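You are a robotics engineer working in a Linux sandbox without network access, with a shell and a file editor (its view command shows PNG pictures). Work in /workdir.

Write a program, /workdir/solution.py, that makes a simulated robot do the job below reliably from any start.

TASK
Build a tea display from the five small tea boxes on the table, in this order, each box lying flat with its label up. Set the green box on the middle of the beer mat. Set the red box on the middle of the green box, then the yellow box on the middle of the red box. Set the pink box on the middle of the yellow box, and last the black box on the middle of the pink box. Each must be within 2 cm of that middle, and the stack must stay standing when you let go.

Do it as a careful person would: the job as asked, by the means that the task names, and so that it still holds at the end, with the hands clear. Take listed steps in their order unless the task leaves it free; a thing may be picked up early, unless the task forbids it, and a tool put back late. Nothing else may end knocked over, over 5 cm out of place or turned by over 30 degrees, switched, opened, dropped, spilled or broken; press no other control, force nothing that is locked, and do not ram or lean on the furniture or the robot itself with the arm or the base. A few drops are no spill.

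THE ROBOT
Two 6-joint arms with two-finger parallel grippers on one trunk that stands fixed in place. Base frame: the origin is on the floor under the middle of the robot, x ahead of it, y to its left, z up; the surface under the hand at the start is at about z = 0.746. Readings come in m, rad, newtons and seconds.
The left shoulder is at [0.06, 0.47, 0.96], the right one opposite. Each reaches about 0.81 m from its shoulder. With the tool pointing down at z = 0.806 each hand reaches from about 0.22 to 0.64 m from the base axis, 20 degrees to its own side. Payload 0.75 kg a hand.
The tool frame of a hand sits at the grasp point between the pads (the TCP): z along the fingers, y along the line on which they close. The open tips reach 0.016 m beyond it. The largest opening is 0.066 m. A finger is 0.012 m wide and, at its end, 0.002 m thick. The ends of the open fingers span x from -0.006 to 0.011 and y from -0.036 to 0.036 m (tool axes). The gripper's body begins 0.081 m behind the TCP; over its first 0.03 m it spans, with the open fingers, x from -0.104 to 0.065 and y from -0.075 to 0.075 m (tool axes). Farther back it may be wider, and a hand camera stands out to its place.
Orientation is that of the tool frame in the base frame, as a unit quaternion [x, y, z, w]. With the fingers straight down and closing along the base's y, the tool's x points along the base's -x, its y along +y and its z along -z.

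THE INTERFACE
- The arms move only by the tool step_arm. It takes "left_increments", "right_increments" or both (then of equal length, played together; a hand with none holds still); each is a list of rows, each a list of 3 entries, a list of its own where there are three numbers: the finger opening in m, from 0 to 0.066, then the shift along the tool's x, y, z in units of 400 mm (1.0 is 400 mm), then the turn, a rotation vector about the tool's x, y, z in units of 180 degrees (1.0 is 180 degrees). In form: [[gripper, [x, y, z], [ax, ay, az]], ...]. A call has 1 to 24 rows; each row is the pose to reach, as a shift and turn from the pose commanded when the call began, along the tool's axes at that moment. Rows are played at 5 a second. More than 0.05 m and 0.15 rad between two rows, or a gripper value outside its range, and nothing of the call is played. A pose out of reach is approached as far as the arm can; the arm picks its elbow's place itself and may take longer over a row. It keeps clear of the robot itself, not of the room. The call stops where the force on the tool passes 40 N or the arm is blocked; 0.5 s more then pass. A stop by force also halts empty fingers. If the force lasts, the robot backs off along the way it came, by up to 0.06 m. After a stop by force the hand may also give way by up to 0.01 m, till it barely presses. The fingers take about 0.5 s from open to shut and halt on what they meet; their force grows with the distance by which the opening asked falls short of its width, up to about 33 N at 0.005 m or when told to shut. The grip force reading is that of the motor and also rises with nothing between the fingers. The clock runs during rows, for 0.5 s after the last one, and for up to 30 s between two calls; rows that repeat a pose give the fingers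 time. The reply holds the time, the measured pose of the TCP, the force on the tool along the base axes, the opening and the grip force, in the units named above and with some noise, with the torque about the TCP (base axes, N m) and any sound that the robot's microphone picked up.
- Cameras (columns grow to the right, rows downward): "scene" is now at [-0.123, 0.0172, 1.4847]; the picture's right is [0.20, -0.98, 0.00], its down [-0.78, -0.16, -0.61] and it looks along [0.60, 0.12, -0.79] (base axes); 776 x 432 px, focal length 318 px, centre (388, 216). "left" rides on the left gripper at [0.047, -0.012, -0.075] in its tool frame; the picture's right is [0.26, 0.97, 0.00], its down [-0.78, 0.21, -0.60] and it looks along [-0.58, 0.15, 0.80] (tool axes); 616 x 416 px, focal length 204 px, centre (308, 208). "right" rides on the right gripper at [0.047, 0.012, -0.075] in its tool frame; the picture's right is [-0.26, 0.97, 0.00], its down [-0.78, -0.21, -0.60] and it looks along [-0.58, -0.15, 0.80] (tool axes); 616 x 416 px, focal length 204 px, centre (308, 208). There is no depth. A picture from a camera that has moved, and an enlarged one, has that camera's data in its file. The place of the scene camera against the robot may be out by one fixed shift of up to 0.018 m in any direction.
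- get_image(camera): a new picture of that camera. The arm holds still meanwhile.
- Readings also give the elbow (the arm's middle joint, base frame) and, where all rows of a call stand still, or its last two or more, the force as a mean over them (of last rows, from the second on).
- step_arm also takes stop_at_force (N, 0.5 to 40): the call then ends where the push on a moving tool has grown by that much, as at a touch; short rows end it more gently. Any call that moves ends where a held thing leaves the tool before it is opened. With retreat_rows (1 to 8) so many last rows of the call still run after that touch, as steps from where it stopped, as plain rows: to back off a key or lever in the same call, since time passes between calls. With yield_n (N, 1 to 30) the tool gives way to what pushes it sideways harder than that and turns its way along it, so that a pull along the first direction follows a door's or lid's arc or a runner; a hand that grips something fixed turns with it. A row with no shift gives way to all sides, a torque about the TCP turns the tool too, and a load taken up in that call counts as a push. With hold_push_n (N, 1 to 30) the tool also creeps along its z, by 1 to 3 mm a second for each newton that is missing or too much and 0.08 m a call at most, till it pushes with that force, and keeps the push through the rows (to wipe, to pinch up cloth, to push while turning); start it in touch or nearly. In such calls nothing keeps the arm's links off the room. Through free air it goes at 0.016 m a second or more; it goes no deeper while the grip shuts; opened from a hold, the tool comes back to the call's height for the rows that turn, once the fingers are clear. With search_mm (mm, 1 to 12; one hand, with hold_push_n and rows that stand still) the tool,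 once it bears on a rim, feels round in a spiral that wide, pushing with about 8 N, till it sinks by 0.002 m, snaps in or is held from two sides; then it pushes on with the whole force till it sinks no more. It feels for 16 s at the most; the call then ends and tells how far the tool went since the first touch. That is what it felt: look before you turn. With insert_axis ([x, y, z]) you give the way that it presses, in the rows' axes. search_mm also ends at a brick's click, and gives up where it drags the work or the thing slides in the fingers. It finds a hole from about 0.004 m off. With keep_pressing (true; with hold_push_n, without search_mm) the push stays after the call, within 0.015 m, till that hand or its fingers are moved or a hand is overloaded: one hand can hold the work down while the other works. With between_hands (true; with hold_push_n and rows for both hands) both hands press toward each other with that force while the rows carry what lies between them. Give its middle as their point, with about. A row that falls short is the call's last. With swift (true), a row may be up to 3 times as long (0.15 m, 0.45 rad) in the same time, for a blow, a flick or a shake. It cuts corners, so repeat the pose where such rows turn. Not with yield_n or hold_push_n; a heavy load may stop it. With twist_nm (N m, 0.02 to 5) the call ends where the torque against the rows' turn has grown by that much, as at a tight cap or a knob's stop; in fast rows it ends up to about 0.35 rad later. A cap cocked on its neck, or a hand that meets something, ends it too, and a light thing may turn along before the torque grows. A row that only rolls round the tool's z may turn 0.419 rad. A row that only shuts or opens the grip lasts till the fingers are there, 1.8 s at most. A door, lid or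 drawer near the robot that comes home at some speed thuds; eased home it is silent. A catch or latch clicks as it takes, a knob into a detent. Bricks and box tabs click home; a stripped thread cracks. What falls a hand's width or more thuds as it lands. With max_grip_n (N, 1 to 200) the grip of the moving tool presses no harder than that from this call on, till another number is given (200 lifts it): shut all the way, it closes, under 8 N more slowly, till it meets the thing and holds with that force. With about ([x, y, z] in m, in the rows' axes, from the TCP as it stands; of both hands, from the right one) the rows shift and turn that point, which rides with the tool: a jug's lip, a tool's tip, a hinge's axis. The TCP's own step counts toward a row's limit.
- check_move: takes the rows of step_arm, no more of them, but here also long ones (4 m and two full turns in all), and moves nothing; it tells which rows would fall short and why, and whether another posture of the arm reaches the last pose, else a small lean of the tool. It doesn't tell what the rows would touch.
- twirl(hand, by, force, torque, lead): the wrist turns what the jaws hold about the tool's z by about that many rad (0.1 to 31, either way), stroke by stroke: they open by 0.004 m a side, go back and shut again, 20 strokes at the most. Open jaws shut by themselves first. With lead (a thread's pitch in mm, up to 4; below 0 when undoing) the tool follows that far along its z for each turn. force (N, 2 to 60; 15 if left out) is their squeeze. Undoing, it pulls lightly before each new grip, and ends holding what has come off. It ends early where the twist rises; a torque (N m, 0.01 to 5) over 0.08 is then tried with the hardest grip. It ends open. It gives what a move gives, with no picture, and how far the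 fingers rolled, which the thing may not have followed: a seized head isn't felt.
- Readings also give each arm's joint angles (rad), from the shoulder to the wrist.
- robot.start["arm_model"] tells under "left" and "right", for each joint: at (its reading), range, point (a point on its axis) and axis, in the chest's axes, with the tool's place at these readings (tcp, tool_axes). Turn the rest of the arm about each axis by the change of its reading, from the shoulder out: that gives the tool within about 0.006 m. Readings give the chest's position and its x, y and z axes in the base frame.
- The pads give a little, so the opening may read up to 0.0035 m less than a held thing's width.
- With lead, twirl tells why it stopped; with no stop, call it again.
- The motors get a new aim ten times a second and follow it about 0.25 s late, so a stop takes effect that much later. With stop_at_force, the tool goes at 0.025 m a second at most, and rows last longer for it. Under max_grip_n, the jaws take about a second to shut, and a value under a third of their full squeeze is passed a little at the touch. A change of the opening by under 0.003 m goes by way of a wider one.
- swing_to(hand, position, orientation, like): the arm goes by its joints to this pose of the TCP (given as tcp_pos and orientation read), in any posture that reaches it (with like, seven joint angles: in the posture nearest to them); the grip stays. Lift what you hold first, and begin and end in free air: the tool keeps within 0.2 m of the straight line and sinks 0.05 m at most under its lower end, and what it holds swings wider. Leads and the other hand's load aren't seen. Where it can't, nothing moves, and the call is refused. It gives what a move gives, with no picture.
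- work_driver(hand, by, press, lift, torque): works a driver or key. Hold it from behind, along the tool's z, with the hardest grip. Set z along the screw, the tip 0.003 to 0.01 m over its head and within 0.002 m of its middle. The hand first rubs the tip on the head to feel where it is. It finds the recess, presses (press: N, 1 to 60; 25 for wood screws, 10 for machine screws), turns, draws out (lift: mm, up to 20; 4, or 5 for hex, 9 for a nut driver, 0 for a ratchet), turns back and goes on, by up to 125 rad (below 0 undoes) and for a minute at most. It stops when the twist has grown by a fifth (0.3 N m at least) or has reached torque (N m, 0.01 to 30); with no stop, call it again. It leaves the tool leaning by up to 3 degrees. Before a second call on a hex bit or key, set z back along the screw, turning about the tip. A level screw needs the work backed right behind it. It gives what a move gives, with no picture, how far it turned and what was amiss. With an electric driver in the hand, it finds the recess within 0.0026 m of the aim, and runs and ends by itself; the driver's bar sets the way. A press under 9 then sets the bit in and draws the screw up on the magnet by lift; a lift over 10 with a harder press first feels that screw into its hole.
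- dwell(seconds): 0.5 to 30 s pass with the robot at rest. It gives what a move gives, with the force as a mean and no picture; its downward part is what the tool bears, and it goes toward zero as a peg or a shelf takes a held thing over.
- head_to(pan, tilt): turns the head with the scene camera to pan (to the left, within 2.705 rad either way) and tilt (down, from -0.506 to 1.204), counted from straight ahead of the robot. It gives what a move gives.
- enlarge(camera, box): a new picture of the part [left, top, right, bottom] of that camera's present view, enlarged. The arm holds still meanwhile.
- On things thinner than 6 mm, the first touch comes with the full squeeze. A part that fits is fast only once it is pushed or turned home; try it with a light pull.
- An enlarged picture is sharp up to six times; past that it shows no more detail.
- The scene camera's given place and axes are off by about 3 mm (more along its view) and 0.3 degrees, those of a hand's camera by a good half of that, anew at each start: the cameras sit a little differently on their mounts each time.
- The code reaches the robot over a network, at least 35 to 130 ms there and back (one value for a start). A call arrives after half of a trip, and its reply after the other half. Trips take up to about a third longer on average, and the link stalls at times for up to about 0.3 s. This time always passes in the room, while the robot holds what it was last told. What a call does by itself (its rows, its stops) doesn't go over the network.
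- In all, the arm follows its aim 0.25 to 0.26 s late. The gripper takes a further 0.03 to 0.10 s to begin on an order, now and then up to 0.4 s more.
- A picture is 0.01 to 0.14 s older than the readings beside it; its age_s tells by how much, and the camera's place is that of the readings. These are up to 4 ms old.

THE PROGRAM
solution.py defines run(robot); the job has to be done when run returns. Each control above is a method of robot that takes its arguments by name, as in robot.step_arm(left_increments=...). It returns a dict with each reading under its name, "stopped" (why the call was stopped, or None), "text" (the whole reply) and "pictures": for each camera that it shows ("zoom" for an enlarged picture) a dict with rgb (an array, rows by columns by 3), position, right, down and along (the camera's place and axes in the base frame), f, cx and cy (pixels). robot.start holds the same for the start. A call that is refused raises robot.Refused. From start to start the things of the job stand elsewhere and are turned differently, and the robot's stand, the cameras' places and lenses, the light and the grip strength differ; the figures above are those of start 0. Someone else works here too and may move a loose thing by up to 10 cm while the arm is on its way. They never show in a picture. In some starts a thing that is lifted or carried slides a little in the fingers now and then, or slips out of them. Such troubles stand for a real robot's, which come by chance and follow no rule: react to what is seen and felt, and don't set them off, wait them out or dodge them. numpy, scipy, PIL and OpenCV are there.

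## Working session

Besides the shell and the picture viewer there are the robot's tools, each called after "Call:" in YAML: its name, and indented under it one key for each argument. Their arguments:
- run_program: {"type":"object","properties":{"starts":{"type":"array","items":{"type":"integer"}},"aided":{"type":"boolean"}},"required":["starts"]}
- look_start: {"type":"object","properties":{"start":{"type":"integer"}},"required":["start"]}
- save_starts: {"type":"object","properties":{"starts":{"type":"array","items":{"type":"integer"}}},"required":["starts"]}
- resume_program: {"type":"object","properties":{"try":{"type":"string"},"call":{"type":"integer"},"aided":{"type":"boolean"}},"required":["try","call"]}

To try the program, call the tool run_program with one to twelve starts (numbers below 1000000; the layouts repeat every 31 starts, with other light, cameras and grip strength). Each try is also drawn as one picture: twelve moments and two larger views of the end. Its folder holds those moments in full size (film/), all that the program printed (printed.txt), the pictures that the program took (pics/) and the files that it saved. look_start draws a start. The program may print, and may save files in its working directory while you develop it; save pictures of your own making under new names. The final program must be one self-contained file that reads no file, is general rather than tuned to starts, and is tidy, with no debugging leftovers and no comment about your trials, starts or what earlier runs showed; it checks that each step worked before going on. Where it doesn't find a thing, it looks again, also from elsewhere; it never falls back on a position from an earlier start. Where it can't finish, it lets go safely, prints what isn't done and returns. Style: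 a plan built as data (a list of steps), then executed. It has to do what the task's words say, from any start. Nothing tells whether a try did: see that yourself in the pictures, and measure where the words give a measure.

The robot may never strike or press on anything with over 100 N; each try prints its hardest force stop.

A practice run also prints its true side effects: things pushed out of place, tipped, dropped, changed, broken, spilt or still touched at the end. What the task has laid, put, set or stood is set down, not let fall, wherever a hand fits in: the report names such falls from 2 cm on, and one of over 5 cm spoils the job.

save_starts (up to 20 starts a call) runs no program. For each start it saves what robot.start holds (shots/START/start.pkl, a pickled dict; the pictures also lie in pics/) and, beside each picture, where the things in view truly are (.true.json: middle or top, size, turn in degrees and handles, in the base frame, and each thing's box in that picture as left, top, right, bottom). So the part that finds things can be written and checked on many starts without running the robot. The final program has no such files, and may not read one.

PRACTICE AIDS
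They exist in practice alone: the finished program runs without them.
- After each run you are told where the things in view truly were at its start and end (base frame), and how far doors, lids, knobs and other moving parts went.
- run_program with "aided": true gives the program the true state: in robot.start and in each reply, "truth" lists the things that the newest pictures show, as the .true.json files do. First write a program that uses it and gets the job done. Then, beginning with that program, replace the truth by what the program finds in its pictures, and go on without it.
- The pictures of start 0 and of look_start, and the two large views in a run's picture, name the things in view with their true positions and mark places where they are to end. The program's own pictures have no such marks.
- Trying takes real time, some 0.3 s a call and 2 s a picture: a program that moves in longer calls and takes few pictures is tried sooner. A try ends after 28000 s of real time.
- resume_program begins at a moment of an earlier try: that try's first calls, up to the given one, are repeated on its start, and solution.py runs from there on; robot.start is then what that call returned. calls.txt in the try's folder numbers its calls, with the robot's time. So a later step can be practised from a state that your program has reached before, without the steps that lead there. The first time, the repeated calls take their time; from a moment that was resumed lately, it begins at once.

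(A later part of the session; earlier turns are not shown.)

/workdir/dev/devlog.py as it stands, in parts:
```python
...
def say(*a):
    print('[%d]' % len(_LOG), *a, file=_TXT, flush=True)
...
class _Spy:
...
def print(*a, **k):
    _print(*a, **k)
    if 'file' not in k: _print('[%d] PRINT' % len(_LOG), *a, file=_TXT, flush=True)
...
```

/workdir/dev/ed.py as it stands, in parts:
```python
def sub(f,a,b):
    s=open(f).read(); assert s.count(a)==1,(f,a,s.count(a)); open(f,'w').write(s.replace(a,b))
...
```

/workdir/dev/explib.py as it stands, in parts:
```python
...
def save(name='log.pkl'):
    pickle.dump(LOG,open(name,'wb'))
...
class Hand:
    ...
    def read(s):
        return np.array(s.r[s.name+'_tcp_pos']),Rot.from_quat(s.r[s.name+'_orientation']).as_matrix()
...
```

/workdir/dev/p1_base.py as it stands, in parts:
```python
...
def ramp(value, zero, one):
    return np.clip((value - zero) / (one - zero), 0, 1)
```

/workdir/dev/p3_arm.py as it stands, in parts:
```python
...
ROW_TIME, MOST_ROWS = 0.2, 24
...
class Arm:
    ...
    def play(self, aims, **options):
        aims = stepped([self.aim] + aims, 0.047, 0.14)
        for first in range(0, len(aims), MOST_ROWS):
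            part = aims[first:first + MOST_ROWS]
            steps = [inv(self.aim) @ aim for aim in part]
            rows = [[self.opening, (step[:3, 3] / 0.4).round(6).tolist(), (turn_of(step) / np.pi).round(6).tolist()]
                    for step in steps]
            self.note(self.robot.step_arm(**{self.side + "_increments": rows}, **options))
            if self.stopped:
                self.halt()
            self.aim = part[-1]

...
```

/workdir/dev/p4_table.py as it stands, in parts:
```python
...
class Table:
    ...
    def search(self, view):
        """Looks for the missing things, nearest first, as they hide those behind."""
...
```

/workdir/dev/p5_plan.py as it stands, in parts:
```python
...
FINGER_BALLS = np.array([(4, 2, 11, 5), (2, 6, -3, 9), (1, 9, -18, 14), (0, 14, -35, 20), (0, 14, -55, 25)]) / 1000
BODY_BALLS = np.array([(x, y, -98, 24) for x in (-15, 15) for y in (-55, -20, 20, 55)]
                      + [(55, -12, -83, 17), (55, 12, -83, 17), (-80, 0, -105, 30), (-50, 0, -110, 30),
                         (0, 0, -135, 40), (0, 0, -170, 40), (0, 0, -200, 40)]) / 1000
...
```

```bash
cd /workdir; sed -n 860,1322p solution.py
```

```text
    moved = shifted(tool, (height - tool[2, 3]) * UP)
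    if height <= tool[2, 3]:
        return moved
    wrist = unmapped(moved, arm.errors)[:3, 3] - HAND * tool[:3, 2] - SHOULDERS[arm.side]
    spare = np.sqrt(EASY_REACH ** 2 - wrist[2] ** 2) / norm(wrist[:2]) - 1
    return shifted(moved, min(spare, 0) * wrist * (1, 1, 0))


def raised(arm, tool, height):
    return at_height(arm, tool, max(height, tool[2, 3]))


def least(grips, default=np.inf):
    return min(map(first, grips.values()), default=default)


def cheapest(picks, places):
    return min((picks[key][0] + places[key][0] for key in picks if key in places), default=np.inf)


class Planner:
    """Chooses the next move for one box, by the effort of the poses that it takes."""

    def __init__(self, table, arms, box, things):
        """Of the things, box is to be moved and the others are to be kept clear of."""
        self.table, self.arms, self.box, self.thing = table, arms, box, table.things[box]
        solids = table.clutter + [Solid(thing, half_size(name)) for name, thing in things.items() if name != box]
        self.to_solids = np.array([inv(solid.pose)[:3] for solid in solids])
        self.halves = np.array([solid.half for solid in solids])

    def gaps(self, points):
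        """The distance of each point from the nearest other thing."""
        local = points @ self.to_solids[:, :, :3].transpose(0, 2, 1) + self.to_solids[:, None, :, 3]
        return norm(np.maximum(abs(local) - self.halves[:, None], 0), axis=2).min(axis=0)

    def room(self, thing):
        return self.gaps(apply(thing, BOX_SOLE)).min()

    def effort(self, arm, tool, opening=OPEN, held=None):
        """Grows as the arm nears its limits or other things; infinite past them."""
        joints = arm.joints_at(tool)
        if (joints < JOINT_RANGES[0]).any() or (joints > JOINT_RANGES[1]).any():
            return np.inf
        balls = np.vstack([(FINGER_BALLS + (0, opening / 2, 0, 0)) * (1, side, 1, 1) for side in (-1, 1)] + [BODY_BALLS])
        wrist, (elbow, as_read) = tool[:3, 3] - HAND * tool[:3, 2], links(arm.side, joints)
        to_plate = (apply(as_read, BODY_BALLS[:, :3])[:, ::2] - (PLATE_FRONT, PLATE_TOP)).max(axis=1) - BODY_BALLS[:, 3]
        points = [apply(tool, balls[:, :3]), wrist + np.outer((0.2, 0.4, 0.6), elbow - wrist)]
        radii = [balls[:, 3], [0.04] * 3]
        cost = sum(ramp(norm((tool - tried)[:3] * (0.2, 0.2, 0.2, 1)), 0.07, 0) for tried in arm.tried) ** 2
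        if held is not None:
            points.append(apply(tool @ held, BOX_BALLS[:, :3]))
            radii.append(BOX_BALLS[:, 3] + 0.016)
            cost += ramp(self.table.depth_inside(tool[:3, 3]), 0.04, 0)
        points = np.vstack(points)
        gaps = np.append(np.minimum(self.gaps(points), points[:, 2] - TABLE_Z) - np.concatenate(radii), to_plate)
        if gaps.min() < 0:
            return np.inf
        return cost + 2 * ramp(joints[2], 1.0, 0.72) ** 2 + ramp(joints[4], 0.5, 0.25) + (ramp(gaps, 0.018, 0) ** 2).sum() / 2

    def visit(self, arm, tool, opening=OPEN):
        """The effort of coming down to a pose from the travelling height."""
        cost = self.effort(arm, tool, opening)
        if cost == np.inf:
            return cost
        hover = hover_pose(tool)
        way = (hover, between(hover, raised(arm, hover, TRAVEL_Z), 0.5))
        return cost + max(self.effort(arm, step) for step in way) / 2 + lean_of(tool) ** 2 / 2

    def grips(self, middle, headings, extra=lambda arm, tool: 0):
        """For each arm and lean that serves, the effort and pose of its best grip."""
        found = {}
        for arm, lean in itertools.product(self.arms, LEANS):
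            outward = bearing(middle - SHOULDERS[arm.side])
            for heading in headings(outward):
                askew = abs(wrap(heading - outward))
                tool = grip_pose(middle, heading, lean)
                cost = self.visit(arm, tool) + askew ** 2 / 4 if askew < 2 else np.inf
                cost += extra(arm, tool) if cost < np.inf else 0
                if cost < found.get((arm, lean), (np.inf,))[0]:
                    found[arm, lean] = cost, tool
        return found

    def picks(self, thing):
        return self.grips(thing[:3, 3], lambda outward: yaw_of(thing) + np.array([-0.5, 0.5]) * np.pi)

    def lookouts(self, arm, release):
        """Both ways in to a lookout with their efforts, the easier first."""
        held = inv(grip_pose(np.zeros(3), 0, lean_of(release))) @ pose(rot_z(np.pi / 2))
        return sorted(((max(self.effort(arm, tool, held=held) for tool in way), way)
                       for way in lookout_ways(arm, release)), key=first)

    def places(self, onto):
        base = self.table.things[onto]
        middle = np.append(base[:2, 3], top_of(onto, base) + BOX_HALF[2])
        return self.grips(middle, lambda outward: outward + np.array([0, -0.5, 0.5, -1, 1]),
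                          lambda arm, tool: self.lookouts(arm, tool)[0][0] / 2)

    def way(self, arm, grip, ending):
        """The lowest clear way for the box in the hand, or None."""
        held, lifted = inv(grip) @ self.thing, shifted(grip, 0.028 * UP)
        for height in grip[2, 3] + np.arange(0.028, 0.2, 0.025):
            way = [lifted, raised(arm, lifted, height), at_height(arm, ending[0], height), *ending]
            if all(self.effort(arm, tool, held=held) < np.inf for tool in stepped(way[1:], 0.02, 0.2)):
                return way
        return None

    def carry(self, picks, places, onto=None):
        """The effort and move of the easiest carry between such grips."""
        options = [(picks[key][0] + places[key][0], key) for key in picks if key in places]
        for cost, (arm, lean) in sorted(options, key=first):
            grip, release = picks[arm, lean][1], places[arm, lean][1]
            ending = self.lookouts(arm, release)[0][1] if onto else [shifted(release, 0.03 * UP)]
            way = self.way(arm, grip, ending)
            if way:
                return cost, Carry(arm, self.box, grip, way, release, onto)
        return np.inf, None

    def stopover(self, picks, places, shunned=()):
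        """The easiest carry to a free spot from which the box can go on to places."""
        options, spots = [], apply(self.table.top, level_grid(TABLE_HALF, 0.03)).reshape(-1, 3)
        free = (self.table.depth_inside(spots) > 0.055) & (self.gaps(spots) > 0.055)
        for grips in filter(None, (picks, places)):
            free &= np.any([norm(spots - SHOULDERS[arm.side], axis=1) < 0.72 for arm, _ in grips], axis=0)
        for middle in spots[free & bool(picks)] + BOX_HALF[2] * UP:
            if any(apart(pose(place=middle), place) < 0.17 for place in shunned):
                continue
            for yaw in np.arange(0, 180, 30) * DEG:
                spot = pose(rot_z(yaw), middle)
                grips = self.picks(spot)
                onward = (cheapest(grips, places) if places else least(grips)) + 2 * ramp(self.room(spot), 0.05, 0.01)
                onward += ramp(self.table.depth_inside(middle), 0.1, 0.05) + 2 * apart(spot, self.thing)
                options.append((cheapest(picks, grips) + onward, onward, grips))
        for total, onward, grips in sorted(options, key=first)[:12]:
            cost, move = self.carry(picks, grips) if total < np.inf else (total, None)
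            if move:
                return cost + onward + EXTRA_CARRY, move
        return np.inf, None

    def to_edge(self, spot, direction):
        """How far it is from a spot on the box to its edge."""
        place, along = apply(inv(self.thing), spot)[:2], direction @ self.thing[:3, :2]
        return ((BOX_HALF[:2] - np.sign(along) * place) / (abs(along) + 1e-9)).min()

    def strokes(self, shift):
        """The ways to draw the box along by a fingertip on its top, with their efforts."""
        middle, forward = self.thing[:3, 3] + BOX_HALF[2] * UP, shift / norm(shift)
        arms = [arm for arm in self.arms if norm(middle - SHOULDERS[arm.side]) < 0.85]
        for arm, (lean, roll, opening), swerve in itertools.product(arms, STROKES, SWERVES):
            heading, spot = bearing(middle - SHOULDERS[arm.side]) + swerve, middle + 0.012 * forward
            if roll:
                back = -ahead(heading)
                front = max(self.to_edge(middle + side * np.cross(UP, back), back) for side in (-0.01, 0, 0.01))
                spot = middle + back * (front - min(0.02, opening * np.cos(lean) - 0.004))
                if back @ forward < 0.5 or self.to_edge(spot, forward) < 0.012:  # it would tip
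                    continue
            start = stroke_pose(spot, heading, lean, roll, opening)
            cost = self.visit(arm, start, opening) + swerve ** 2 / 4 + (1 if roll else 3 * ramp(lean, 0.55, 0.7))
            for eased in {lean, min(lean, max(lean - 0.2, 0.45))} if cost < np.inf else ():
                way = [start] + [stroke_pose(spot + length * forward, heading, eased, roll, opening)
                                 for length in (min(norm(shift), 0.04), norm(shift))]
                strain = max(self.effort(arm, tool, opening) for tool in stepped(way, 0.04, 0.3))
                if strain < np.inf:
                    yield cost + strain / 2 + eased, Slide(arm, self.box, way, opening, shift)

    def slide(self, places):
        """The easiest slide after which the box can be taken."""
        options, lies_low = [], self.thing[2, 3] < TABLE_Z + 0.02
        edge = min(0.03, self.table.depth_inside(self.thing[:3, 3]) - 0.005)
        room = min(0.005, self.room(self.thing) - 0.001)
        for degrees in range(0, 360 * lies_low, 10):
            tightness, can_start = 0, any(self.strokes(0.03 * ahead(degrees * DEG)))
            for centimetres in range(1, 20 * can_start):
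                shift = centimetres / 100 * ahead(degrees * DEG)
                spot = shifted(self.thing, shift)
                gap, depth = self.room(spot), self.table.depth_inside(spot[:3, 3])
                if gap < room or depth < edge:
                    break
                tightness = max(tightness, ramp(gap, 0.02, 0) + ramp(depth, 0.05, 0.03))
                if centimetres > 2 and (centimetres + degrees // 10) % 2:
                    grips = self.picks(spot)
                    onward = min(cheapest(grips, places), least(grips) + least(places, 0) + EXTRA_CARRY + 2)
                    options.append((onward + 12 * norm(shift) + ramp(gap, 0.03, 0) + tightness, shift))
        best = np.inf, None
        for onward, shift in sorted(options, key=first)[:40]:
            if onward + EXTRA_SLIDE < best[0]:
                moves = [(onward + cost / 2 + EXTRA_SLIDE, move) for cost, move in self.strokes(shift)]
                best = min([best] + moves, key=first)
        return best

    def toward(self, onto):
        """A move that puts the box onto a thing or makes that possible, or None."""
        picks, places = self.picks(self.thing), self.places(onto)
        if not places:
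            return None
        options = [self.carry(picks, places, onto)]
        if options[0][0] > least(places) + EXTRA_SLIDE + 1:
            options.append(self.slide(places))
        if min(options, key=first)[0] > least(picks) + least(places) + EXTRA_CARRY + 1:
            options.append(self.stopover(picks, places))
        return min(options, key=first)[1]

    def aside(self, shunned):
        """A move that takes the box to the bare table, away from some places, or leads to that."""
        return self.stopover(self.picks(self.thing), {}, shunned)[1] or self.slide({})[1]

    def is_hemmed_in(self):
        return not self.picks(self.thing) and self.slide({})[1] is None


def clear_away(table, arms, box, shunned):
    """A move toward taking a box away, which begins with what lies on it; or None."""
    while table.loads(box):
        box = table.loads(box)[0]
    return Planner(table, arms, box, table.things).aside(shunned)


def moves_for(table, arms, steps):
    """Possible moves toward the first of these steps, the most fitting first."""
    step, things = steps[0], table.things
    base = things[step.onto]
    for box in table.loads(step.box) + table.loads(step.onto):
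        if box != step.box:
            yield clear_away(table, arms, box, [base])
            return
    future = dict(things)
    for earlier, later in zip(steps, steps[1:]):
        below = future[earlier.onto]
        future[earlier.box] = pose(place=(*below[:2, 3], top_of(earlier.onto, below) + BOX_HALF[2]))
        if later.box in things and Planner(table, arms, later.box, future).is_hemmed_in():
            yield clear_away(table, arms, later.box, [base])
    yield Planner(table, arms, step.box, things).toward(step.onto)
    others = sorted(set(things) - {step.box, "mat"},
                    key=lambda box: apart(things[box], things[step.box]) + 20 * things[box][2, 3])
    for count in (1, 2, 3):
        for gone in itertools.combinations(others, count):
            rest = {name: things[name] for name in things if name not in gone}
            if Planner(table, arms, step.box, rest).toward(step.onto):
                for box in gone:
                    yield clear_away(table, arms, box, [base, things[step.box], things[box]])


def choose_move(table, arms, steps):
    return next(filter(None, moves_for(table, arms, steps)), None)


# ---------------------------------------------------------------- making a move

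PARKS = {"left": pose(tool_axes(0, 0), (0.3, 0.52, 1.05)), "right": pose(tool_axes(0, 0), (0.3, -0.52, 1.05))}
HAND_SLACK = [0.015, 0.015, 0.015, 0.06, 0.06, 0.15]
HELD_SLACK = [0.001, 0.005, 0.005, 0.08, 0.02, 0.02]
NEAR_YAW = np.arange(-12, 13, 6) * DEG
LOOK_Z = 1.0
LOOK_SPOTS = [np.array([x, y, TABLE_Z]) for x in (0.3, 0.58) for y in (0, 0.27, -0.27)]
MOST_MOVES = 30


def sight(arm, view, name, thing):
    """Corrects the arm's idea of its place by a known thing; tells by how much."""
    def fits():
        yield refit(view, name, thing, HAND_SLACK)
        for rise in (0, -0.01, 0.01, -0.02, 0.02):
            yield find_level(view, name, thing[:3, 3] + rise * UP, 0.03, yaw_of(thing) + NEAR_YAW, HAND_SLACK)

    fit = best_fit(fits(), 0.88)
    if fit is None or not arm.learn(fit.pose, thing):
        raise Trouble(f"{name} is not where it was")
    return apart(fit.pose, thing)


def check_reach(arm, tool):
    _, shoulder, elbow, *_ = arm.joints_at(tool)
    if shoulder > JOINT_RANGES[1, 1] + 0.02 or elbow < JOINT_RANGES[0, 2] - 0.1:
        raise TooFar(f"it is too far for the {arm.side} arm")


def approach(arm, box, thing, tool, height):
    """Brings the open hand to a height over a pose, till two looks at the box agree."""
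    hover = hover_pose(tool)
    arm.move(raised(arm, hover, TRAVEL_Z), speed=FAST)
    arm.move(hover, speed=CARRY)
    arm.tried.append(tool)
    sight(arm, arm.view(), box, thing)
    check_reach(arm, tool)
    arm.move(shifted(tool, (height + 0.01) * UP))
    sight(arm, arm.view(), box, thing)
    for _ in range(3):
        arm.move(shifted(tool, height * UP))
        if sight(arm, arm.view(), box, thing) < 0.002:
            return
    raise Trouble(f"{box} does not lie still")


def take(arm, box, thing, grip):
    approach(arm, box, thing, grip, 0.029)
    arm.settle(shifted(grip, 0.027 * UP), (0.003, 0.0007, 0.003))
    for height in (0.014, 0):
        if not arm.sink(shifted(grip, height * UP), 0.0045):
            raise Trouble(f"a finger came down on {box}")
    arm.set_fingers(0)
    if not arm.holds:
        raise Trouble(f"the fingers did not close on {box}")


def in_hand(arm, view, box, held):
    """The box's pose in the tool frame, as it may have slid; masks it in the view."""
    if not arm.holds:
        raise Trouble(f"{box} has left the fingers")
    best = Fit(arm.tool @ held, 300, 0, 0)
    for size, (x, z, swing) in itertools.product((0, 1, 2), itertools.product((0, -1, 1), repeat=3)):
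        if best.share < 0.85 - 0.25 * (size == 2) and bool(size) == any((x, z, swing)):
            slip = pose(rot_y(0.12 * size * swing), (0.006 * size * x, 0, 0.006 * size * z))
            fit = fit_outline(view, lambda eye: outline(box, eye), arm.tool @ slip @ held, HELD_SLACK)
            best = max(best, fit._replace(length=fit.length * (1 - 0.04 * size)), key=lambda fit: fit.length)
    view.hide(apply(best.pose, corners(BOX_HALF)), 4)
    return inv(arm.tool) @ best.pose


def set_down(arm, release):
    """Lowers the box till it rests, lets go and lifts the fingers off it."""
    arm.move(shifted(release, 0.008 * UP))
    arm.settle(shifted(release, 0.006 * UP), 0.0025)
    arm.sink(shifted(release, -0.003 * UP), 0.004)
    arm.set_fingers(OPEN)


def put_back(move, thing, held):
    """Takes the box back the way it came, if it is still in the hand."""
    arm = move.arm
    for _ in range(3):
        try:
            if arm.holds:
                height = max(move.way[1][2, 3], arm.tool[2, 3])
                way = [raised(arm, tool, height) for tool in [arm.tool, *move.way[:0:-1]]]
                nearest = min(range(1, len(way)), key=lambda k: apart(way[k], way[0]))
                arm.move(way[0], *way[nearest:], move.way[0], speed=CARRY)
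                set_down(arm, thing @ inv(in_hand(arm, arm.view(), move.box, held)))
            return
        except Trouble as trouble:
            print(f"While putting {move.box} back, {trouble}.")


def make_carry(table, move):
    arm, box, thing = move.arm, move.box, table.things[move.box]
    take(arm, box, thing, move.grip)
    held = inv(move.grip) @ thing
    goal = move.release @ held
    try:
        arm.move(move.way[0])
        arm.move(*move.way[1:], speed=CARRY)
        view = arm.view()
        held = in_hand(arm, view, box, held)
        if move.onto:
            sight(arm, view, move.onto, table.things[move.onto])
            check_reach(arm, goal @ inv(held))
            arm.move(shifted(goal @ inv(held), 0.035 * UP), shifted(goal @ inv(held), 0.025 * UP), speed=CARRY / 2)
            view = arm.view()
            held = in_hand(arm, view, box, held)
            fit = refit(view, move.onto, table.things[move.onto], HAND_SLACK)
            if fit.visible > 0.3 and fit.share < 0.3:
                raise Trouble(f"{move.onto} is not where it was")
    except Trouble:
        arm.tried.append(arm.tool)
        put_back(move, thing, held)
        raise
    table.things[box] = goal
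    set_down(arm, goal @ inv(held))


def make_slide(table, move):
    arm, box, start = move.arm, move.box, move.way[0]
    height = 0.012 if move.opening == SHUT else 0.026
    approach(arm, box, table.things[box], start, height)
    arm.set_fingers(move.opening)
    arm.settle(shifted(start, height * UP), 0.002)
    if not arm.sink(shifted(start, 0.004 * UP), 0.006):
        raise Trouble(f"a finger came down on {box} too soon")
    arm.move(shifted(start, -0.005 * UP))
    arm.move(*(shifted(tool, -0.005 * UP) for tool in move.way[1:]))
    table.things[box] = shifted(table.things[box], move.shift)


def withdraw(arm):
    """Opens the hand and takes it up and out of the head camera's sight."""
    for _ in range(3):
        try:
            if arm.opening == 0:
                arm.set_fingers(OPEN)
            if arm.tool[2, 3] < TRAVEL_Z - 0.02:
                clear = shifted(arm.tool, 0.035 * UP)
                arm.move(clear)
                arm.opening = OPEN
                arm.move(raised(arm, clear, max(TRAVEL_Z, clear[2, 3] + 0.05)), speed=CARRY)
            arm.swing(PARKS[arm.side])
            return
        except Trouble as trouble:
            print(f"While withdrawing, {trouble}.")


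def attempt(table, move):
    """Makes a move; if it fails, what the arm learnt on the way is not trusted."""
    arm = move.arm
    errors, doubt = arm.errors, arm.doubt
    try:
        (make_slide if isinstance(move, Slide) else make_carry)(table, move)
        withdraw(arm)
    except Trouble as trouble:
        print(f"Trying again, as {trouble}.")
        withdraw(arm)
        arm.doubt = doubt + np.diag(ERROR_SPREAD ** 2) / 20
        if not isinstance(trouble, TooFar):
            arm.errors = errors


def look_at(table, arm, spot):
    """Looks down from a hand: the known things correct the arm's errors, and the missing ones are sought."""
    outward = (spot - SHOULDERS[arm.side]) * (1, 1, 0)
    place = spot - outward * min(0.17 / norm(outward), 1 - 0.27 / norm(outward))
    doubt = arm.doubt
    with suppress(Trouble):
        arm.move(at_height(arm, pose(tool_axes(bearing(outward), 0), place), LOOK_Z), speed=FAST)
        view = arm.view()
        for name, thing in table.things.items():
            if name not in table.missing and not table.loads(name):
                with suppress(Trouble):
                    sight(arm, view, name, thing)
                view.camera = arm.tool @ arm.mount
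        table.search(view)
    arm.doubt = doubt
    withdraw(arm)


def find_all(table, arms):
    """Looks with the head, then with the hands: where a missing thing was, and all over."""
    table.survey()
    spots = [table.things[name][:3, 3] for name in table.missing if name in table.things] + LOOK_SPOTS
    for spot in spots:
        for arm in sorted(arms, key=lambda arm: norm(spot - SHOULDERS[arm.side])):
            if table.missing and norm(spot - SHOULDERS[arm.side]) < 0.9:
                look_at(table, arm, spot)
    table.chart()


def run(robot):
    arms, table = [Arm(robot, side) for side in SHOULDERS], Table(robot)
    for arm in arms:
        withdraw(arm)
    for moves in itertools.count():
        find_all(table, arms)
        undone = list(itertools.dropwhile(table.is_done, PLAN))
        if not undone or moves == MOST_MOVES or set(undone[0]) & set(table.missing):
            break
        move = choose_move(table, arms, undone)
        if move is None:  # the box may be nearer than the head makes it out to be
            for arm in arms:
                look_at(table, arm, table.things[undone[0].box][:3, 3])
            move = choose_move(table, arms, undone)
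        if move is None:
            break
        attempt(table, move)
    for step in undone:
        print(f"Not done: {step.box} onto {step.onto}")
    if not undone:
        print("The display stands.")
```

```bash
cd /workdir; ls runs | tail -30; ls runs/033* | head -40
```

```text
026_start11
027_start11
028_start11
029_start4
030_start4
031_start4
032_start11
032_start16
032_start32
032_start36
032_start39
032_start4
032_start40
032_start43
032_start5
032_start56
032_start7
032_start89
033_start100
033_start101
033_start102
033_start103
033_start104
033_start105
033_start106
033_start107
033_start108
033_start109
033_start110
033_start111
runs/033_start100:
calls.txt
film
film.png
pics
printed.txt
solution.py

runs/033_start101:
calls.txt
film
film.png
pics
printed.txt
solution.py

runs/033_start102:
calls.txt
film
film.png
pics
printed.txt
solution.py

runs/033_start103:
calls.txt
film
film.png
pics
printed.txt
solution.py

runs/033_start104:
calls.txt
film
film.png
pics
printed.txt
solution.py
```

View /workdir/runs/033_start102/film.png

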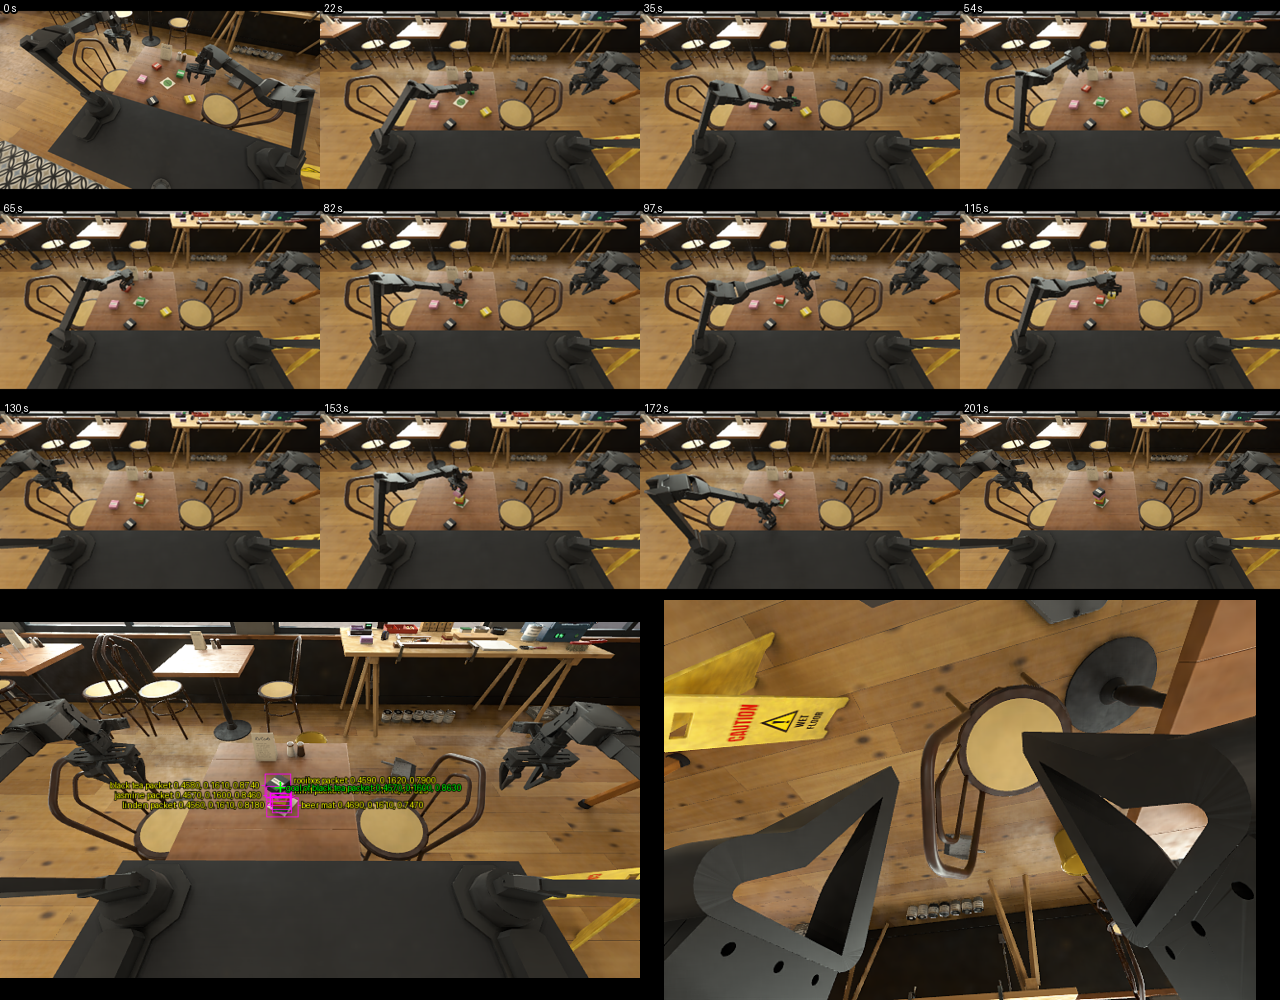

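```bash
cd /workdir; for d in runs/033_*; do echo "== $d $(wc -l < $d/calls.txt) $(tail -1 $d/calls.txt | cut -c1-80)"; cat $d/printed.txt; done; cat dev/build.py; cat dev/sm.sh
```

```text
== runs/033_start100 193 193 325.2 s enlarge
The display stands.
== runs/033_start101 207 207 369.9 s enlarge
Trying again, as green is not where it was.
The display stands.
== runs/033_start102 122 122 201.3 s enlarge
The display stands.
== runs/033_start103 156 156 257.8 s enlarge
The display stands.
== runs/033_start104 188 188 299.9 s enlarge
The display stands.
== runs/033_start105 159 159 271.7 s enlarge
The display stands.
== runs/033_start106 151 151 249.1 s enlarge
Trying again, as yellow is not where it was.
The display stands.
== runs/033_start107 137 137 225.9 s enlarge
The display stands.
== runs/033_start108 137 137 226.4 s enlarge
Trying again, as green is not where it was.
The display stands.
== runs/033_start109 141 141 231.6 s enlarge
The display stands.
== runs/033_start110 179 179 342.3 s enlarge
Trying again, as green is not where it was.
The display stands.
== runs/033_start111 199 199 338.3 s enlarge
Trying again, as green is not where it was.
The display stands.
import sys,ast
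parts=['p1_base.py','p2_vision.py','p2b_top.py','p3_arm.py','p4_table.py','p5_plan.py','p6_job.py']
s='\n\n\n'.join(open('/workdir/dev/'+p).read().strip('\n') for p in parts)+'\n'
if 'dev' in sys.argv: s+=open('/workdir/dev/devlog.py').read()
ast.parse(s); open('/workdir/solution.py','w').write(s); print(len(s.splitlines()),'lines')
#!/bin/bash
# short summary of runs
for r in "$@"; do echo "== $r"; grep -E "SLIDE|CARRY|PRINT|STOPPED|NO MOVE|missing \[.+\] |Trace|Error|LOOK|TIP" /workdir/runs/$r/dev.txt | sed 's/ heights.*//; s/\(missing \[[^]]*\]\).*/\1/' | grep -v "missing \[\]" | cut -c1-140; done
```

```bash
cd /workdir; cat dev/devlog.py; echo ------; cat dev/slides.py; ls runs/033_start102/pics | head -60; awk 'length>120{print FILENAME": "FNR": "length}' solution.py; python3 -m pyflakes solution.py 2>&1 | head
```

```text
# ---- development harness (never part of the final file)
import pickle as _pickle, time as _time, traceback as _tb
_LOG = []
_TXT = open('dev.txt', 'w')
np.set_printoptions(suppress=True, precision=4, linewidth=200)
NAMES={'mint packet':'green','rooibos packet':'red','linden packet':'yellow','jasmine packet':'pink','black tea packet':'black','beer mat':'mat'}
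TRUTH = {}
def say(*a):
    print('[%d]' % len(_LOG), *a, file=_TXT, flush=True)
def _packed(r):
    return dict(r, pictures={c: dict(p, rgb=cv2.imencode('.png', np.asarray(p['rgb'], np.uint8))[1].tobytes()) for c, p in (r.get('pictures') or {}).items()})
class _Spy:
    def __init__(s, robot):
        s._r = robot; s.last = robot.start; s.start = robot.start; s.Refused = robot.Refused
        if len(s.start.get('pictures') or {}) < 3:
            s.start = dict(s.start, pictures={c: robot.get_image(camera=c)['pictures'][c] for c in ('scene', 'left', 'right')})
        _LOG.append(('start', {}, _packed(s.start))); s.note(robot.start)
    def note(s, r):
        for t in r.get('truth') or []:
            TRUTH[NAMES.get(t['name'], t['name'])] = t
    def __getattr__(s, name):
        def call(**kw):
            r = getattr(s._r, name)(**kw)
            _LOG.append((name, kw, _packed(r))); s.note(r)
            if 'left_tcp_pos' in r: s.last = r
            if r.get('stopped'): say('STOPPED', name, r['stopped'])
            return r
        return call
def tpose(n):
    t = TRUTH[n]; return pose(rot_z(t['yaw'] * DEG), t['centre'])
def show(T):
    return '(%.4f %.4f %.4f) yaw %.1f tilt %.1f' % (*T[:3, 3], yaw_of(T) / DEG, np.arccos(min(1, abs(T[2, 2]))) / DEG)
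def diff(a, b):
    d = inv(a) @ b
    return 'mm %s deg %s' % (np.round(d[:3, 3] * 1e3, 1), np.round(turn_of(d) / DEG, 1))
_move = Arm.move
def _lmove(s, *goals, **kw):
    try: _move(s, *goals, **kw)
    finally:
        j = joints_for(s.side, s.reading)
        say('  move', s.side[0], 't %.1f' % s.robot.last['time'], np.round(goals[-1][:3, 3], 3), 'err', diff(goals[-1], s.tool), 'dz %.1f' % ((s.tool[2, 3] - goals[-1][2, 3]) * 1e3), 'elbow %.2f' % j[2], 'lag', np.round((j - joints_for(s.side, s.aim)) * 1e3).astype(int), 'F', np.round(s.robot.last[s.side + '_wrist_force']).astype(int), 'w', s.width)
Arm.move = _lmove
def _wrap(name, after):
    f = globals().get(name)
    if f is None: return
    def g(*a, **k):
        r = f(*a, **k); after(r, *a, **k); return r
    globals()[name] = g
_bf = best_fit
_LAST = [None]
def best_fit(fits, enough):
    _LAST[0] = _bf(fits, enough); return _LAST[0]
_sight = sight
def sight(arm, view, name, thing):
    _CASES.append(dict(kind='sight', k=len(_LOG), camera=view.camera.copy(), clear=np.packbits(view.clear > .5), name=name, thing=thing))
    try: return _sight(arm, view, name, thing)
    finally:
        f = _LAST[0]; _CASES[-1]['fit'] = f and tuple(f)
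        say('   sight', name, None if f is None else 'share %.2f vis %.2f' % (f.share, f.visible) + ' off %s turn %s' % (np.round((f.pose - thing)[:3, 3] * 1e3, 1), np.round(turn_of(f.pose @ inv(thing)) / DEG, 1)))
_CASES = []
_ih = in_hand
def in_hand(arm, view, box, held):
    c = dict(kind='held', k=len(_LOG), camera=view.camera.copy(), clear=np.packbits(view.clear > .5), name=box, tool=arm.tool, held=held); _CASES.append(c)
    c['fit'] = _ih(arm, view, box, held); return c['fit']
_wrap('in_hand', lambda r, arm, view, box, held: say('   in hand', box, diff(held, r)))
def _chosen(m, table, arms, step):
    if m is None: say('NO MOVE', step); return
    if isinstance(m, Slide): say('SLIDE', m.box, m.arm.side, 'lean %.0f' % (lean_of(m.way[0]) / DEG), np.round(m.shift, 3), 'w %.3f' % m.opening, 'to %.0f' % (lean_of(m.way[-1]) / DEG))
    else: say('CARRY', m.box, m.arm.side, 'lean %.0f' % (lean_of(m.grip) / DEG), 'onto', m.onto, np.round(m.release[:3, 3], 3), 'heights', [round(float(t[2, 3]), 3) for t in m.way])
_wrap('choose_move', _chosen)
_wrap('look_at', lambda r, t, arm, spot: say('LOOK', arm.side, spot.round(2), 'still', t.missing))
_survey = Table.chart
def _lsurvey(s, *a):
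    _survey(s, *a)
    say('SURVEY missing', s.missing, ' | '.join(n[:3] + ' ' + show(t) for n, t in s.things.items()))
    if TRUTH: say(' TRUTH', ' | '.join(n[:3] + ' ' + show(tpose(n)) for n in s.things if n in TRUTH))
    _STATES.append((len(_LOG), dict(s.things), s.top, s.clutter))
Table.chart = _lsurvey
_STATES = []
_print = print
def print(*a, **k):
    _print(*a, **k)
    if 'file' not in k: _print('[%d] PRINT' % len(_LOG), *a, file=_TXT, flush=True)
_run = run
def run(robot):
    try: _run(_Spy(robot))
    except Exception:
        say(_tb.format_exc()); print(_tb.format_exc()[-600:])
    finally: _pickle.dump(_CASES, open('marks.pkl', 'wb')); _pickle.dump(_LOG, open('log.pkl', 'wb')); _pickle.dump([(a,b,c,[tuple(x) for x in d]) for a,b,c,d in _STATES], open('states.pkl', 'wb'))
------
import re,glob,sys,numpy as np
for f in sorted(glob.glob('../runs/%s*/dev.txt'%sys.argv[1])):
    last=None; sl=None
    for l in open(f):
        if 'SURVEY' in l:
            cur={m[0]:np.array([float(x) for x in m[1:]]) for m in re.findall(r'(\w\w\w) \(([-\d.]+) ([-\d.]+) ([-\d.]+)\) yaw ([-\d.]+)',l)}
            if sl:
                d=cur[sl[0]]-last[sl[0]]; u=sl[2]/np.linalg.norm(sl[2])
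                print(f.split('/')[2],sl[0],'lean',sl[1],'plan %.0f got %.0f side %.0f dyaw %.0f'%(1e3*np.linalg.norm(sl[2]),1e3*d[:2]@u,1e3*(d[0]*u[1]-d[1]*u[0]),(d[3]+90)%180-90), 'F',F[-3:-1] if len(F)>2 else F)
            last=cur; sl=None
        m=re.search(r'SLIDE (\w\w\w)\w* (\w+) lean (\S+) \[(.*)\]',l)
        if m: sl=(m[1],m[3],np.array([float(x) for x in m[4].split()[:2]])); F=[]
        m=re.search(r'dz (\S+) elbow (\S+).* F \[(.*?)\]',l)
        if m and sl and float(m[1])>3.5: F.append((m[2],round(np.linalg.norm([float(x) for x in m[3].split()]))))
        if 'PRINT' in l: sl=None
000_left.json
000_left.png
000_right.json
000_right.png
000_scene.json
000_scene.png
004_scene.json
004_scene.png
005_zoom.json
005_zoom.png
009_left.json
009_left.png
012_left.json
012_left.png
014_left.json
014_left.png
023_left.json
023_left.png
025_left.json
025_left.png
034_zoom.json
034_zoom.png
038_left.json
038_left.png
041_left.json
041_left.png
043_left.json
043_left.png
055_left.json
055_left.png
057_left.json
057_left.png
067_zoom.json
067_zoom.png
071_left.json
071_left.png
074_left.json
074_left.png
076_left.json
076_left.png
085_left.json
085_left.png
087_left.json
087_left.png
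096_zoom.json
096_zoom.png
099_left.json
099_left.png
102_left.json
102_left.png
104_left.json
104_left.png
111_left.json
111_left.png
114_left.json
114_left.png
122_zoom.json
122_zoom.png
125_left.json
125_left.png
solution.py: 903: 121
solution.py: 917: 126
python3.13: No module named pyflakes
```

```bash
cd /workdir; sed -n 1,32p runs/033_start102/calls.txt; ls runs | cut -d_ -f1 | uniq -c | awk '{printf "%s:%s ", $2, $1}'
```

```text
1 1.2 s swing_to
2 3.4 s swing_to
3 4.8 s head_to
4 4.9 s get_image
5 5.1 s enlarge
6 16.9 s step_arm
7 18.9 s step_arm
8 19.1 s get_image
9 22.0 s step_arm
10 22.1 s get_image
11 23.4 s step_arm
12 23.5 s get_image
13 24.6 s step_arm
14 26.1 s step_arm
15 27.5 s step_arm
16 29.2 s step_arm
17 31.2 s step_arm
18 34.7 s step_arm
19 34.8 s get_image
20 38.5 s step_arm
21 38.7 s get_image
22 40.2 s step_arm
23 41.4 s step_arm
24 43.1 s step_arm
25 45.1 s step_arm
26 47.8 s step_arm
27 49.8 s swing_to
28 50.0 s enlarge
29 53.9 s step_arm
30 56.1 s step_arm
31 56.2 s get_image
32 59.0 s step_arm
003:1 004:10 005:1 006:1 007:3 008:6 009:1 010:1 011:1 012:12 016:1 017:12 018:12 019:7 020:1 021:12 022:1 023:5 024:4 025:1 026:1 027:1 028:1 029:1 030:1 031:1 032:12 033:12 
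```

```bash
cd /workdir; python3 -c "
from PIL import Image
d='runs/033_start102/pics/'
ims=[Image.open(d+n).convert('RGB').resize((616,416)) for n in ['014_left.png','023_left.png','025_left.png','005_zoom.png','034_zoom.png','055_left.png']]
o=Image.new('RGB',(616*3,416*2))
for i,m in enumerate(ims): o.paste(m,(616*(i%3),416*(i//3)))
o.save('dev/a.png')"
```

```text
(no output)
```

View /workdir/dev/a.png

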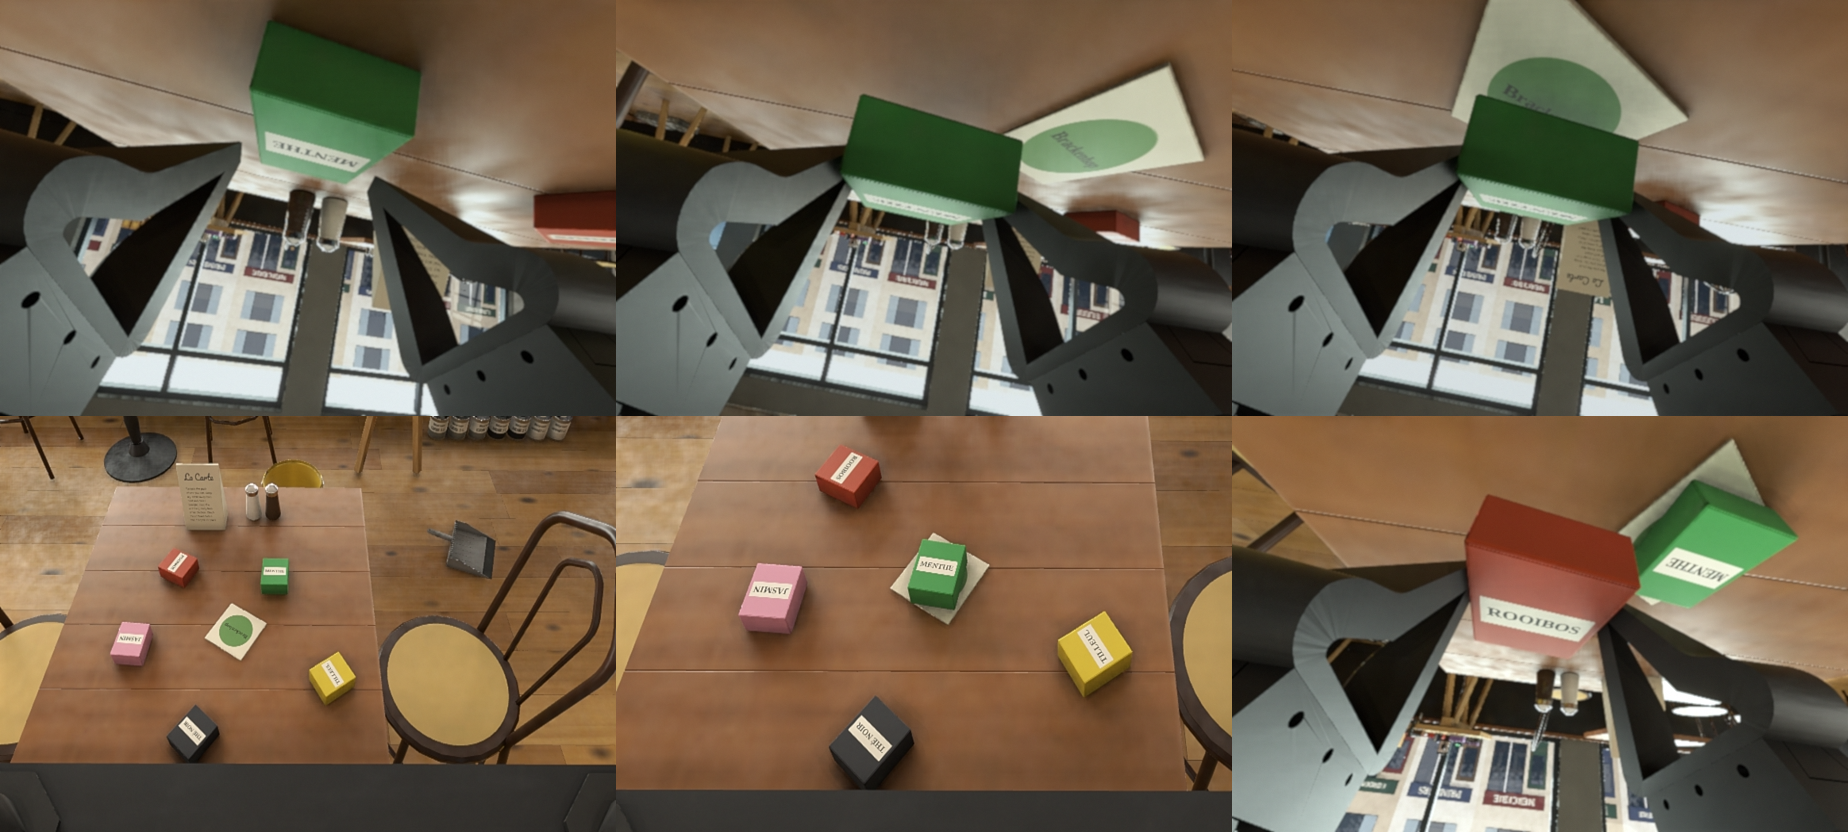

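```bash
cd /workdir; python3 - <<'E'
import re,glob,numpy as np
rows=[]
for f in sorted(glob.glob('runs/*/dev.txt')):
    n=0
    for l in open(f):
        if 'CARRY' in l: n=0; lean=re.search(r'lean (\d+)',l)[1]
        m=re.search(r'in hand (\w+) mm \[(.*?)\] deg \[(.*?)\]',l)
        if m:
            a=np.array(m[2].split(),float); b=np.array(m[3].split(),float)
            rows.append((f.split('/')[1],m[1],n,lean,a,b)); n+=1
print(len(rows))
for k in (0,1):
    A=np.array([np.r_[r[4],r[5]] for r in rows if r[2]==k]); print(k,len(A),'mean',A.mean(0).round(1),'sd',A.std(0).round(1))
for r in rows:
    if (r[2]==0 and (np.linalg.norm(r[4])>7 or abs(r[5]).max()>8)) or (r[2]>0 and (np.linalg.norm(r[4])>2.5 or abs(r[5]).max()>4)): print(r)
E
grep -l "left the fingers\|thud" runs/*/dev.txt runs/*/printed.txt | head; cat runs/*/printed.txt | grep -i "trying again\|while" | sed 's/green\|red\|yellow\|pink\|black/BOX/g' | sort | uniq -c | sort -rn | head -20
```

```text
     41 Trying again: mat is not where it was
     39 Trying again: BOX is not where it was
     20 Trying again, as BOX is not where it was.
      2 Trying again, as a finger came down on BOX.Traceback (most recent call last):
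  File "<stdin>", line 6, in <module>
TypeError: 'NoneType' object is not subscriptable
```

```bash
cd /workdir; cat > dev/held.py <<'E'
import re,glob,sys,numpy as np
rows=[]
for f in sorted(sum((glob.glob('/workdir/runs/%s*/dev.txt'%a) for a in sys.argv[1:]),[])):
    n=0; lean='?'
    for l in open(f):
        if 'CARRY' in l: n=0; m=re.search(r'lean (\d+)',l); lean=m and m[1]
        m=re.search(r'in hand (\w+) mm \[(.*?)\] deg \[(.*?)\]',l)
        if m:
            a=np.array(m[2].split(),float); b=np.array(m[3].split(),float)
            rows.append((f.split('/')[3],l.split()[0],m[1],n,lean,a,b)); n+=1
print(len(rows))
for k in (0,1):
    A=np.array([np.r_[r[5],r[6]] for r in rows if r[3]==k]); print(k,len(A),'mean',A.mean(0).round(1),'sd',A.std(0).round(1))
for r in rows:
    if (r[3]==0 and (np.linalg.norm(r[5])>8 or abs(r[6]).max()>8)) or (r[3]>0 and (np.linalg.norm(r[5])>2.5 or abs(r[6]).max()>4)): print(*r)
E
python3 dev/held.py 017 018 019 021 023 024 032
```

```text
282
0 147 mean [ 0.1 -0.3  0.4  0.2  0.  -0. ] sd [0.3 1.3 1.9 1.9 0.2 0.2]
1 135 mean [ 0.  -0.  -0.3  0.2  0.   0. ] sd [0.1 0.3 1.1 0.9 0.1 0.1]
021_start22 [142] black 1 38 [ 0.  -0.  -5.2] [ 2.9 -0.2  0. ]
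021_start23 [132] black 0 45 [-0.2  0.6  4.1] [-8.5 -0.1  0.1]
021_start23 [134] black 1 45 [ 0.5  1.3 -0.9] [ 5.  -0.2  0.1]
021_start28 [115] black 1 30 [-0.  -0.2 -2.7] [ 1.7 -0.1  0.1]
021_start29 [117] pink 1 38 [ 0.1  0.1 -6.4] [ 3.4 -0.   0. ]
021_start30 [142] black 0 38 [0.1 1.3 7.2] [14.7 -0.1  0.1]
032_start32 [63] red 1 15 [ 0.1  0.2 -3.5] [ 2.8 -0.  -0.2]
032_start39 [21] green 1 0 [-0.3 -0.5 -3.6] [ 3.9 -0.1  0. ]
032_start4 [52] red 1 0 [ 0.  -0.2 -7.8] [ 4.5  0.  -0.2]
```

```bash
cd /workdir/dev; cat ed.py; python3 - <<'E'
import ast,collections,re
s=open('/workdir/solution.py').read(); t=ast.parse(s)
names=[]
for n in t.body:
    if isinstance(n,(ast.FunctionDef,ast.ClassDef)):
        names.append(n.name)
        if isinstance(n,ast.ClassDef): names+=[m.name for m in n.body if isinstance(m,ast.FunctionDef)]
    elif isinstance(n,ast.Assign):
        names+=[x.id for tg in n.targets for x in ast.walk(tg) if isinstance(x,ast.Name)]
    elif isinstance(n,(ast.Import,ast.ImportFrom)): names+=[a.asname or a.name for a in n.names]
print([n for n in names if len(re.findall(r'\b'+n+r'\b',s))<2])
G=set(names)
for f in ast.walk(t):
    if isinstance(f,ast.FunctionDef):
        st={x.id for x in ast.walk(f) if isinstance(x,ast.Name) and isinstance(x.ctx,ast.Store)}|{a.arg for a in f.args.args}
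        ld={x.id for x in ast.walk(f) if isinstance(x,ast.Name) and isinstance(x.ctx,ast.Load)}
        top={n.name for n in t.body if isinstance(n,(ast.FunctionDef,ast.ClassDef))}
        if st-ld-{'_','self'}: print('unused',f.name,st-ld)
        if st&top: print('shadow',f.name,st&top)
E
```

```text
def sub(f,a,b):
    s=open(f).read(); assert s.count(a)==1,(f,a,s.count(a)); open(f,'w').write(s.replace(a,b))
def cut(f,a,b,new):
    "replaces from the start of a up to (not including) b"
    s=open(f).read(); assert s.count(a)==1,(f,a,s.count(a)); i=s.index(a); j=len(s) if b is None else s.index(b,i); open(f,'w').write(s[:i]+new+s[j:])
[]
unused search_level {'score'}
shadow play {'first'}
```

```bash
cd /workdir/dev; python3 - <<'E'
from ed import *
sub('p3_arm.py','''        for first in range(0, len(aims), MOST_ROWS):
            part = aims[first:first + MOST_ROWS]''','''        for begin in range(0, len(aims), MOST_ROWS):
            part = aims[begin:begin + MOST_ROWS]''')
sub('p5_plan.py','''        balls = np.vstack([(FINGER_BALLS + (0, opening / 2, 0, 0)) * (1, side, 1, 1) for side in (-1, 1)] + [BODY_BALLS])
''','''        finger = FINGER_BALLS + (0, opening / 2, 0, 0)
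        balls = np.vstack([finger, finger * (1, -1, 1, 1), BODY_BALLS])
''')
sub('p5_plan.py','''        return cost + 2 * ramp(joints[2], 1.0, 0.72) ** 2 + ramp(joints[4], 0.5, 0.25) + (ramp(gaps, 0.018, 0) ** 2).sum() / 2
''','''        cost += 2 * ramp(joints[2], 1.0, 0.72) ** 2 + ramp(joints[4], 0.5, 0.25)
        return cost + (ramp(gaps, 0.018, 0) ** 2).sum() / 2
''')
sub('build.py','''ast.parse(s)''','''if 'drop' in sys.argv: s+=open('/workdir/dev/devdrop.py').read()
ast.parse(s)''')
open('devdrop.py','w').write('''

# ---- practice only: lets go of a carried box behind the program's back, to try its recovery
import os as _os
_RNG = np.random.default_rng(int.from_bytes(_os.urandom(4), 'little'))
_DROPS = set(_RNG.choice(6, 2, replace=False).tolist()); _N = [0]; _DUE = [None]
_take = take
def take(*a):
    _take(*a)
    _DUE[0] = int(_RNG.choice([0, 1, 1, 1, 2, 2])) if _N[0] in _DROPS else None
    _N[0] += 1
_get = _Spy.__getattr__
def _dget(s, name):
    call = _get(s, name)
    def dropping(**kw):
        if name == 'step_arm' and _DUE[0] is not None:
            _DUE[0] -= 1
            if _DUE[0] < 0:
                _DUE[0] = None
                rows = next(v for k, v in kw.items() if k.endswith('increments'))
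                k = int(_RNG.integers(0, max(1, len(rows) - 1)))
                for row in rows[k:k + 3]: row[0] = 0.066
                say('TIP letting go at row', k, 'of', len(rows))
        return call(**kw)
    return dropping
_Spy.__getattr__ = _dget
''')
E
python3 build.py dev drop
```

```text
1441 lines
```

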